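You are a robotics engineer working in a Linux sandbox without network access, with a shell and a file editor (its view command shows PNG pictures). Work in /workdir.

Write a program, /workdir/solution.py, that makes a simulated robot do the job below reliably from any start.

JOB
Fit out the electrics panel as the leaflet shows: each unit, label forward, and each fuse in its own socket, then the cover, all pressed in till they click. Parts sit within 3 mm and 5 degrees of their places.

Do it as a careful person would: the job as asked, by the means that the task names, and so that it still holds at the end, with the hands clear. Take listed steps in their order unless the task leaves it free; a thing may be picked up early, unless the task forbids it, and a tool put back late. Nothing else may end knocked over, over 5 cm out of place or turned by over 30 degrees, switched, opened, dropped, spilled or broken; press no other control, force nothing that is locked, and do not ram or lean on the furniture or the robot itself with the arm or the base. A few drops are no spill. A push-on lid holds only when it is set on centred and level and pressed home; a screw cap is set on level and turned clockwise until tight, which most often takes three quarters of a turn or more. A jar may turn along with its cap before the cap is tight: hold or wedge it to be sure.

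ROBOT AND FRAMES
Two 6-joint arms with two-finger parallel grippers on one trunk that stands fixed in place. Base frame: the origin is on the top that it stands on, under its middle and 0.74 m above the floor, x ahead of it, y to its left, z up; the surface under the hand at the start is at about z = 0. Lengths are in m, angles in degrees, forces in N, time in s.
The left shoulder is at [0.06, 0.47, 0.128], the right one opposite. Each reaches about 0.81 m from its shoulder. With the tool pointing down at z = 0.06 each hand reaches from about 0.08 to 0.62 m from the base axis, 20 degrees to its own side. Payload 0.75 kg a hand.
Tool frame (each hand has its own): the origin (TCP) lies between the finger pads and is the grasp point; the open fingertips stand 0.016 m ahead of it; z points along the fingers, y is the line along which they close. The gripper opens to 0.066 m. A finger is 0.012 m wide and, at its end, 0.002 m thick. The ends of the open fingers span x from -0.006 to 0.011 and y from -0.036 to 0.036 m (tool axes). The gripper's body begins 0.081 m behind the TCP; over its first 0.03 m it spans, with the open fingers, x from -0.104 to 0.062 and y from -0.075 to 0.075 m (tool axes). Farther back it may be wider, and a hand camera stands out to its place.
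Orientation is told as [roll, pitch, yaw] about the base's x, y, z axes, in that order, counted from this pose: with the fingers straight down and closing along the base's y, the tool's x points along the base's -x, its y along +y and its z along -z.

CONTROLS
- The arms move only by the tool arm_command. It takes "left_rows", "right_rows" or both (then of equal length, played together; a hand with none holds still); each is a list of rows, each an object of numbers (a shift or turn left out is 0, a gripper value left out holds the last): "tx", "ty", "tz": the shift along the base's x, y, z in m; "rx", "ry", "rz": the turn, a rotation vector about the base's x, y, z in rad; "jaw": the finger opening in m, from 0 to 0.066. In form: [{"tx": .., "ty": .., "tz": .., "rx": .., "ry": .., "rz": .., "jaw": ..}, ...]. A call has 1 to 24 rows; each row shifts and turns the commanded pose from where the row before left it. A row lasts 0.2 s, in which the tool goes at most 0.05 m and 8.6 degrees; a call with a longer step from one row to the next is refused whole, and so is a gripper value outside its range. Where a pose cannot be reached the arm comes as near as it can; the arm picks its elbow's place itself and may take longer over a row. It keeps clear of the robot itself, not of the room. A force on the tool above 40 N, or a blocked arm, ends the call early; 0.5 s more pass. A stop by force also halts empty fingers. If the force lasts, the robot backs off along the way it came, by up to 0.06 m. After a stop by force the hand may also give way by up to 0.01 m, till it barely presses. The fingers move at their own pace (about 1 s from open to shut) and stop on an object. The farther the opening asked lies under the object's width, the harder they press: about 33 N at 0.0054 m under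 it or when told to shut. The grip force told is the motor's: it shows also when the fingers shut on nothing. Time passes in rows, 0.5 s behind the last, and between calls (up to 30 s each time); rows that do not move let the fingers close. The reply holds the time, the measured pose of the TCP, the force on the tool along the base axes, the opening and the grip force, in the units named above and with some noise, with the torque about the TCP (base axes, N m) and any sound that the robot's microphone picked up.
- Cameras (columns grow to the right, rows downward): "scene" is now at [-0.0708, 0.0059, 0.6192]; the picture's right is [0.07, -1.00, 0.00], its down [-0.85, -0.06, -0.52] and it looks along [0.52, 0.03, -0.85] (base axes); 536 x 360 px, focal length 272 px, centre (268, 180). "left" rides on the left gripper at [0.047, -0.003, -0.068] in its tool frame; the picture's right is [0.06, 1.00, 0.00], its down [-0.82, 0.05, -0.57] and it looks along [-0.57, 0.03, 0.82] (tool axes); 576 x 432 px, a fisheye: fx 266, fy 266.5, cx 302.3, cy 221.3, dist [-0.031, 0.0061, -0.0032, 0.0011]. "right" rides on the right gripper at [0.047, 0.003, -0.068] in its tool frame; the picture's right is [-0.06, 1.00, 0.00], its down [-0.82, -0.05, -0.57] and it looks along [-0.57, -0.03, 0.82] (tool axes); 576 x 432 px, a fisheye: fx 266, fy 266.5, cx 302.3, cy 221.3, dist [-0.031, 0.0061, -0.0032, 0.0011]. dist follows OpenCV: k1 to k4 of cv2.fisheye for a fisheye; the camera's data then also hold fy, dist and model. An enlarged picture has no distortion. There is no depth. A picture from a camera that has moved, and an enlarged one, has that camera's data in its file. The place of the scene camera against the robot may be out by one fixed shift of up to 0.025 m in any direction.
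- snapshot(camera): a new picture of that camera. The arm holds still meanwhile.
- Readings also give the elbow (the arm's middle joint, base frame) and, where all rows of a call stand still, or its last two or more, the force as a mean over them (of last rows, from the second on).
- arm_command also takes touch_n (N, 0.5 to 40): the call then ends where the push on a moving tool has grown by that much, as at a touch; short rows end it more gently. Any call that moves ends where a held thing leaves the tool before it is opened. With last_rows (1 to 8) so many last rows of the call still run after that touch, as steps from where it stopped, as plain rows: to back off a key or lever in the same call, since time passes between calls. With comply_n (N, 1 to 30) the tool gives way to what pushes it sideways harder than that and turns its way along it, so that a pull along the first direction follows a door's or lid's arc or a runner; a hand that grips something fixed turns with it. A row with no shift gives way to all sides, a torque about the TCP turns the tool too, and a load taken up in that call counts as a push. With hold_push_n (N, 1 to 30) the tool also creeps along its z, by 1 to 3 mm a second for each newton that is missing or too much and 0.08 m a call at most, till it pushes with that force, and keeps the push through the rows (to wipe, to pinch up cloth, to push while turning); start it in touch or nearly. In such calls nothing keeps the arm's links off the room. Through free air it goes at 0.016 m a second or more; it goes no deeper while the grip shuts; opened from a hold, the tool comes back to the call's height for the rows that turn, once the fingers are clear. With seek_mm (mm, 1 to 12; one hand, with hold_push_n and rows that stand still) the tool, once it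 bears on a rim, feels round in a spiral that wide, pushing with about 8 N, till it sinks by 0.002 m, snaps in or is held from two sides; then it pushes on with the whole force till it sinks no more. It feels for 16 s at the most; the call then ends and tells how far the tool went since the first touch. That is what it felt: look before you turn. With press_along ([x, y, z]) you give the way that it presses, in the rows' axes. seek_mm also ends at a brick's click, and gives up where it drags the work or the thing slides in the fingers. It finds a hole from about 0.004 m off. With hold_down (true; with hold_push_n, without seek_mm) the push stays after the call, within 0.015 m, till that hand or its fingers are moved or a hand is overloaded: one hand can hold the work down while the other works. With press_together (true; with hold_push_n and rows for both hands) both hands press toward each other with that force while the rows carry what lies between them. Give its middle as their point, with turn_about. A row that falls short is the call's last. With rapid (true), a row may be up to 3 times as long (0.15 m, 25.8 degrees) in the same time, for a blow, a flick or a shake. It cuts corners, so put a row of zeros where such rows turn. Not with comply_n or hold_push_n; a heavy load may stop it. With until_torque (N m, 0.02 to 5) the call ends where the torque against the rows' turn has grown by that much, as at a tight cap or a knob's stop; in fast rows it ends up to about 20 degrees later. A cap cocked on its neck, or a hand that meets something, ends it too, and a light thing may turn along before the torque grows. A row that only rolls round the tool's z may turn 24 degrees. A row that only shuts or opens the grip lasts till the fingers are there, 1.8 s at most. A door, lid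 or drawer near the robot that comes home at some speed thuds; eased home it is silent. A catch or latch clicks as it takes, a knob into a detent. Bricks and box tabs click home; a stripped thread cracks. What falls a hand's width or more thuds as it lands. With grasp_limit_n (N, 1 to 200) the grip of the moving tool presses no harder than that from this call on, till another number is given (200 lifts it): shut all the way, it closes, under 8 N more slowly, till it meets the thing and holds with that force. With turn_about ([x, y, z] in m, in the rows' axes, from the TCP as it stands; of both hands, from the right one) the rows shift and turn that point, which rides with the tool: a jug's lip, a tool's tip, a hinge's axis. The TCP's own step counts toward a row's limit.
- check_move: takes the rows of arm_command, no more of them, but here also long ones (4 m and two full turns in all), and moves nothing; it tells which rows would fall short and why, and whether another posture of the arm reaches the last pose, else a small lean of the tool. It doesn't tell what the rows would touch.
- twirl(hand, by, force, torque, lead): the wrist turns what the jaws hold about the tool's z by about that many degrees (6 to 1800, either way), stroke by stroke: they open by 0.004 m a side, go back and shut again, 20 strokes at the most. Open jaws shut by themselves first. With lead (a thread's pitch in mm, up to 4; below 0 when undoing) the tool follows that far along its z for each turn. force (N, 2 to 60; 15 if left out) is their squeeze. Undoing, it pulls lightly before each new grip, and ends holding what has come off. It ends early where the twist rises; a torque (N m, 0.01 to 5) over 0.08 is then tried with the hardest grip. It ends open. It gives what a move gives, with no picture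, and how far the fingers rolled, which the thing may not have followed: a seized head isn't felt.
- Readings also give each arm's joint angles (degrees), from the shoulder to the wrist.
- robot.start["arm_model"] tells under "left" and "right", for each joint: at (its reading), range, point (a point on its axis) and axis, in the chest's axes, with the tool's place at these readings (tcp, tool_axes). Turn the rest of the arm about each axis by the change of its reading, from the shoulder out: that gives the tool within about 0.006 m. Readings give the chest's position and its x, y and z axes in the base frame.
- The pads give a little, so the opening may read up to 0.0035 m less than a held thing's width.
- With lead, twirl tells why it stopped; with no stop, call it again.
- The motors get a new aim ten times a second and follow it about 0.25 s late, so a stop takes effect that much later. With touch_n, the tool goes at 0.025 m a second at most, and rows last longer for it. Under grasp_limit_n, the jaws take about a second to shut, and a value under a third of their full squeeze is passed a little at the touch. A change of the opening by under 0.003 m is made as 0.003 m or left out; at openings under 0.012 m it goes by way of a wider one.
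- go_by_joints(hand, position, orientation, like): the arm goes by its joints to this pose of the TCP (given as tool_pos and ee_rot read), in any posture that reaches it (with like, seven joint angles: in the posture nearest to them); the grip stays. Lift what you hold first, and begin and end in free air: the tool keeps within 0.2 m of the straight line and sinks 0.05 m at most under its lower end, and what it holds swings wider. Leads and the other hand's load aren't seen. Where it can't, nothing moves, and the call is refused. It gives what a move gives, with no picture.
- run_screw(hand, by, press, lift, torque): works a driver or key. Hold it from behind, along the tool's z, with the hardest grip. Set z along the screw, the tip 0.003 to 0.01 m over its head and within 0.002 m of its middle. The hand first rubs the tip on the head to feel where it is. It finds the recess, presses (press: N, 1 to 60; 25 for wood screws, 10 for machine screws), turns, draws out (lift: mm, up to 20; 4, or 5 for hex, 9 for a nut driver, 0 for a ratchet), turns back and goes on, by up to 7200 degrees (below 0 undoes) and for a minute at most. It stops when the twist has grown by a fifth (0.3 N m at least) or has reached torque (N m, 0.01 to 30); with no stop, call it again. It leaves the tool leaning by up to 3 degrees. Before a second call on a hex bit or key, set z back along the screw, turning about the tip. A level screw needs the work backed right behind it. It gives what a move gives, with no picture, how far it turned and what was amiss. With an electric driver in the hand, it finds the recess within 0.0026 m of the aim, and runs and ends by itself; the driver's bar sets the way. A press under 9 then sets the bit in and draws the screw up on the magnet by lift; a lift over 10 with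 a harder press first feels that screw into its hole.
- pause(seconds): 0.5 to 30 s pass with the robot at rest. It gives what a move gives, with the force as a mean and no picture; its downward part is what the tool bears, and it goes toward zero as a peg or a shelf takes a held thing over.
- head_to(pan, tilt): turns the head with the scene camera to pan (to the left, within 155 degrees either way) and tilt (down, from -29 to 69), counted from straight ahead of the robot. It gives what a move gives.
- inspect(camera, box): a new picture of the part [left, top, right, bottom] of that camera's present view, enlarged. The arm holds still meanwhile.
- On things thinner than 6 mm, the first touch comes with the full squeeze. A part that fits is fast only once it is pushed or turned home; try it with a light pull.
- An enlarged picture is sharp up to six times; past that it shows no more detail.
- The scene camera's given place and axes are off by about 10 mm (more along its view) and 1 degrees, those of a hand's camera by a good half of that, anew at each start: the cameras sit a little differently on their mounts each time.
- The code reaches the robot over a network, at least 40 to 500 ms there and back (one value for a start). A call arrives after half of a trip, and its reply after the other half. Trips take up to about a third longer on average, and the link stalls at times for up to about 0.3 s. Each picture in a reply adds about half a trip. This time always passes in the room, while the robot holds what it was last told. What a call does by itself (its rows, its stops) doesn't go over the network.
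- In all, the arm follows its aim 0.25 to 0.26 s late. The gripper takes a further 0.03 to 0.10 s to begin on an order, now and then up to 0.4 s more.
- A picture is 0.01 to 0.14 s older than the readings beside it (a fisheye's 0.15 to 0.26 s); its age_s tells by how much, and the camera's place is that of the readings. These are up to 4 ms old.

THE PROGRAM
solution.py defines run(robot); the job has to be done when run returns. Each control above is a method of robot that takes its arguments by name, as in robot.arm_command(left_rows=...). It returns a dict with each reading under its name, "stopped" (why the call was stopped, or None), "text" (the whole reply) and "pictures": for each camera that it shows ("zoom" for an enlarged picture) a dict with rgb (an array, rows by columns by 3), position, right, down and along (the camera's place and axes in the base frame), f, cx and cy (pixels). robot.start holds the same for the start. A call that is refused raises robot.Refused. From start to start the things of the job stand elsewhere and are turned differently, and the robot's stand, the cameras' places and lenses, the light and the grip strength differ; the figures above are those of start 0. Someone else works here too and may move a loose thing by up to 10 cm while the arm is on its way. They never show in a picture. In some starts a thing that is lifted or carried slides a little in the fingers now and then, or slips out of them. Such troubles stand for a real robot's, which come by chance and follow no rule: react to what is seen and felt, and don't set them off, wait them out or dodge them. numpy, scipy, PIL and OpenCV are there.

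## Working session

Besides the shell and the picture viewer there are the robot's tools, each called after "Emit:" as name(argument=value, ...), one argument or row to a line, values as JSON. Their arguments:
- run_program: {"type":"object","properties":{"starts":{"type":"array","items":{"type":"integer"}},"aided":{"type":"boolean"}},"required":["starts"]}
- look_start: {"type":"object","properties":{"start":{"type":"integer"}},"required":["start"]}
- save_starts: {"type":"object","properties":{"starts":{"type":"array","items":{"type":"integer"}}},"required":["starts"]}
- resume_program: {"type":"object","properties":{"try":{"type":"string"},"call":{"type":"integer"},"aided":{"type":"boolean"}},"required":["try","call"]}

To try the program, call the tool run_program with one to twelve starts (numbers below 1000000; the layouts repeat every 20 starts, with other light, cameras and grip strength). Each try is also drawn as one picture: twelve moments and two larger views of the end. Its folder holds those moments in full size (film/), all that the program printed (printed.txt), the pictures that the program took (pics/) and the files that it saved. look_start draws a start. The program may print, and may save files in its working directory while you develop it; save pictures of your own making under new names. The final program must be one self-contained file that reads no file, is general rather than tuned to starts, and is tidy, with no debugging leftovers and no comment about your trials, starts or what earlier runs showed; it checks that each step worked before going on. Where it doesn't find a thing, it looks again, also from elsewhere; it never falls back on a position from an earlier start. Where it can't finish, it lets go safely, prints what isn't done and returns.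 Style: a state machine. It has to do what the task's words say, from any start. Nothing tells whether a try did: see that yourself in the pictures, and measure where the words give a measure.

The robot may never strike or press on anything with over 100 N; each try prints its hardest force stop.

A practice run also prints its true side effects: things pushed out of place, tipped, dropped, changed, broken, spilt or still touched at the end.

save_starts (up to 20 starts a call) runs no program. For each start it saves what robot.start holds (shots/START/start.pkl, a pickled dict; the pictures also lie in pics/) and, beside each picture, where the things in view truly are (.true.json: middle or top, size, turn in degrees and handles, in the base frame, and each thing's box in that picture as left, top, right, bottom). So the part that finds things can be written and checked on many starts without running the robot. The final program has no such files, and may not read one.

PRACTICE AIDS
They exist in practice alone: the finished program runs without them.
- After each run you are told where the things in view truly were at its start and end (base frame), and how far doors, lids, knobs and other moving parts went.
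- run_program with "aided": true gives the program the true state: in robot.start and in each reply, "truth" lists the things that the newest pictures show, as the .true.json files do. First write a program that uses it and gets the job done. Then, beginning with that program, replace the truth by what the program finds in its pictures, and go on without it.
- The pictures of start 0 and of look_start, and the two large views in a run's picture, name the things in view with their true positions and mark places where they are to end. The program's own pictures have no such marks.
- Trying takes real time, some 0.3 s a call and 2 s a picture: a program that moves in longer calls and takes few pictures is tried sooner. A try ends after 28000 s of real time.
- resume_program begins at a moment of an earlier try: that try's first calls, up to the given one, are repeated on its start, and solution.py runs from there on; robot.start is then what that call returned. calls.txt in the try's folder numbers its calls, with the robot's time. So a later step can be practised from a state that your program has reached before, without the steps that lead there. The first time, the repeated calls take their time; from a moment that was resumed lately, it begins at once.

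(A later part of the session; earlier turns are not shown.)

View /workdir/tmp/ends_061.png

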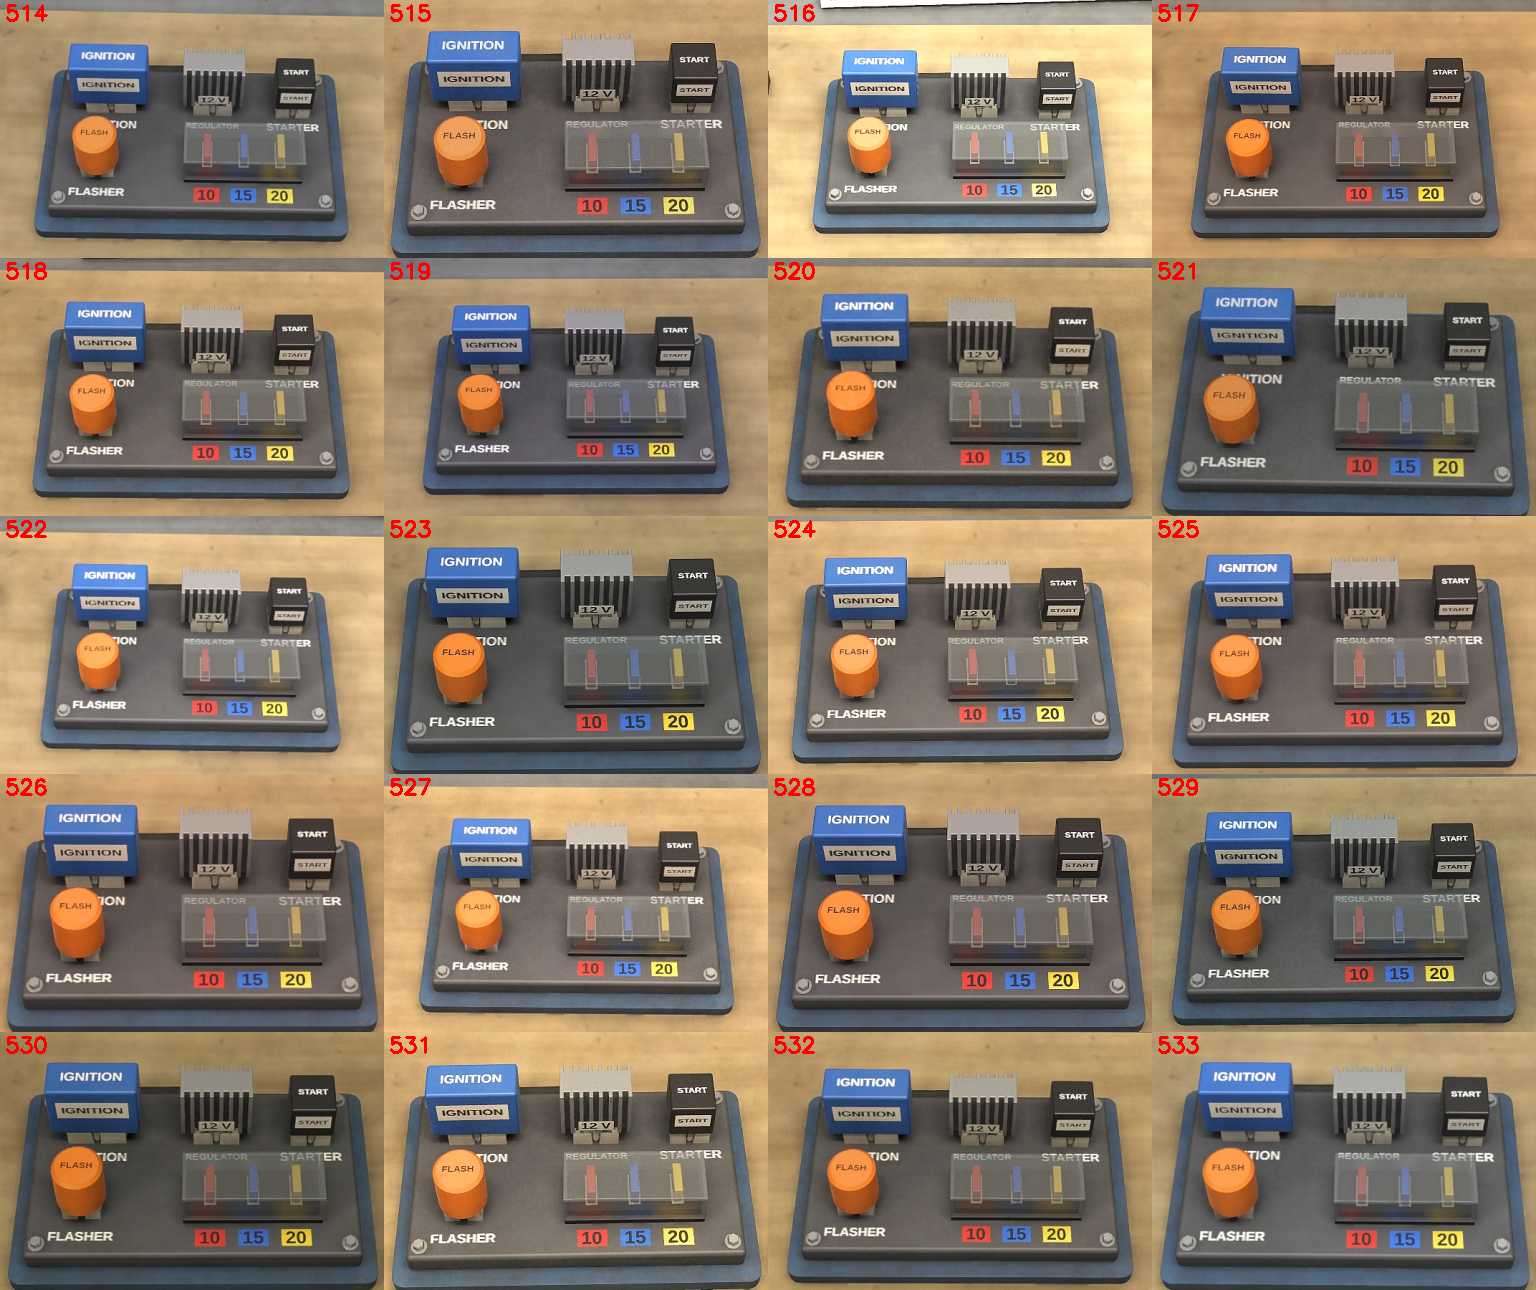

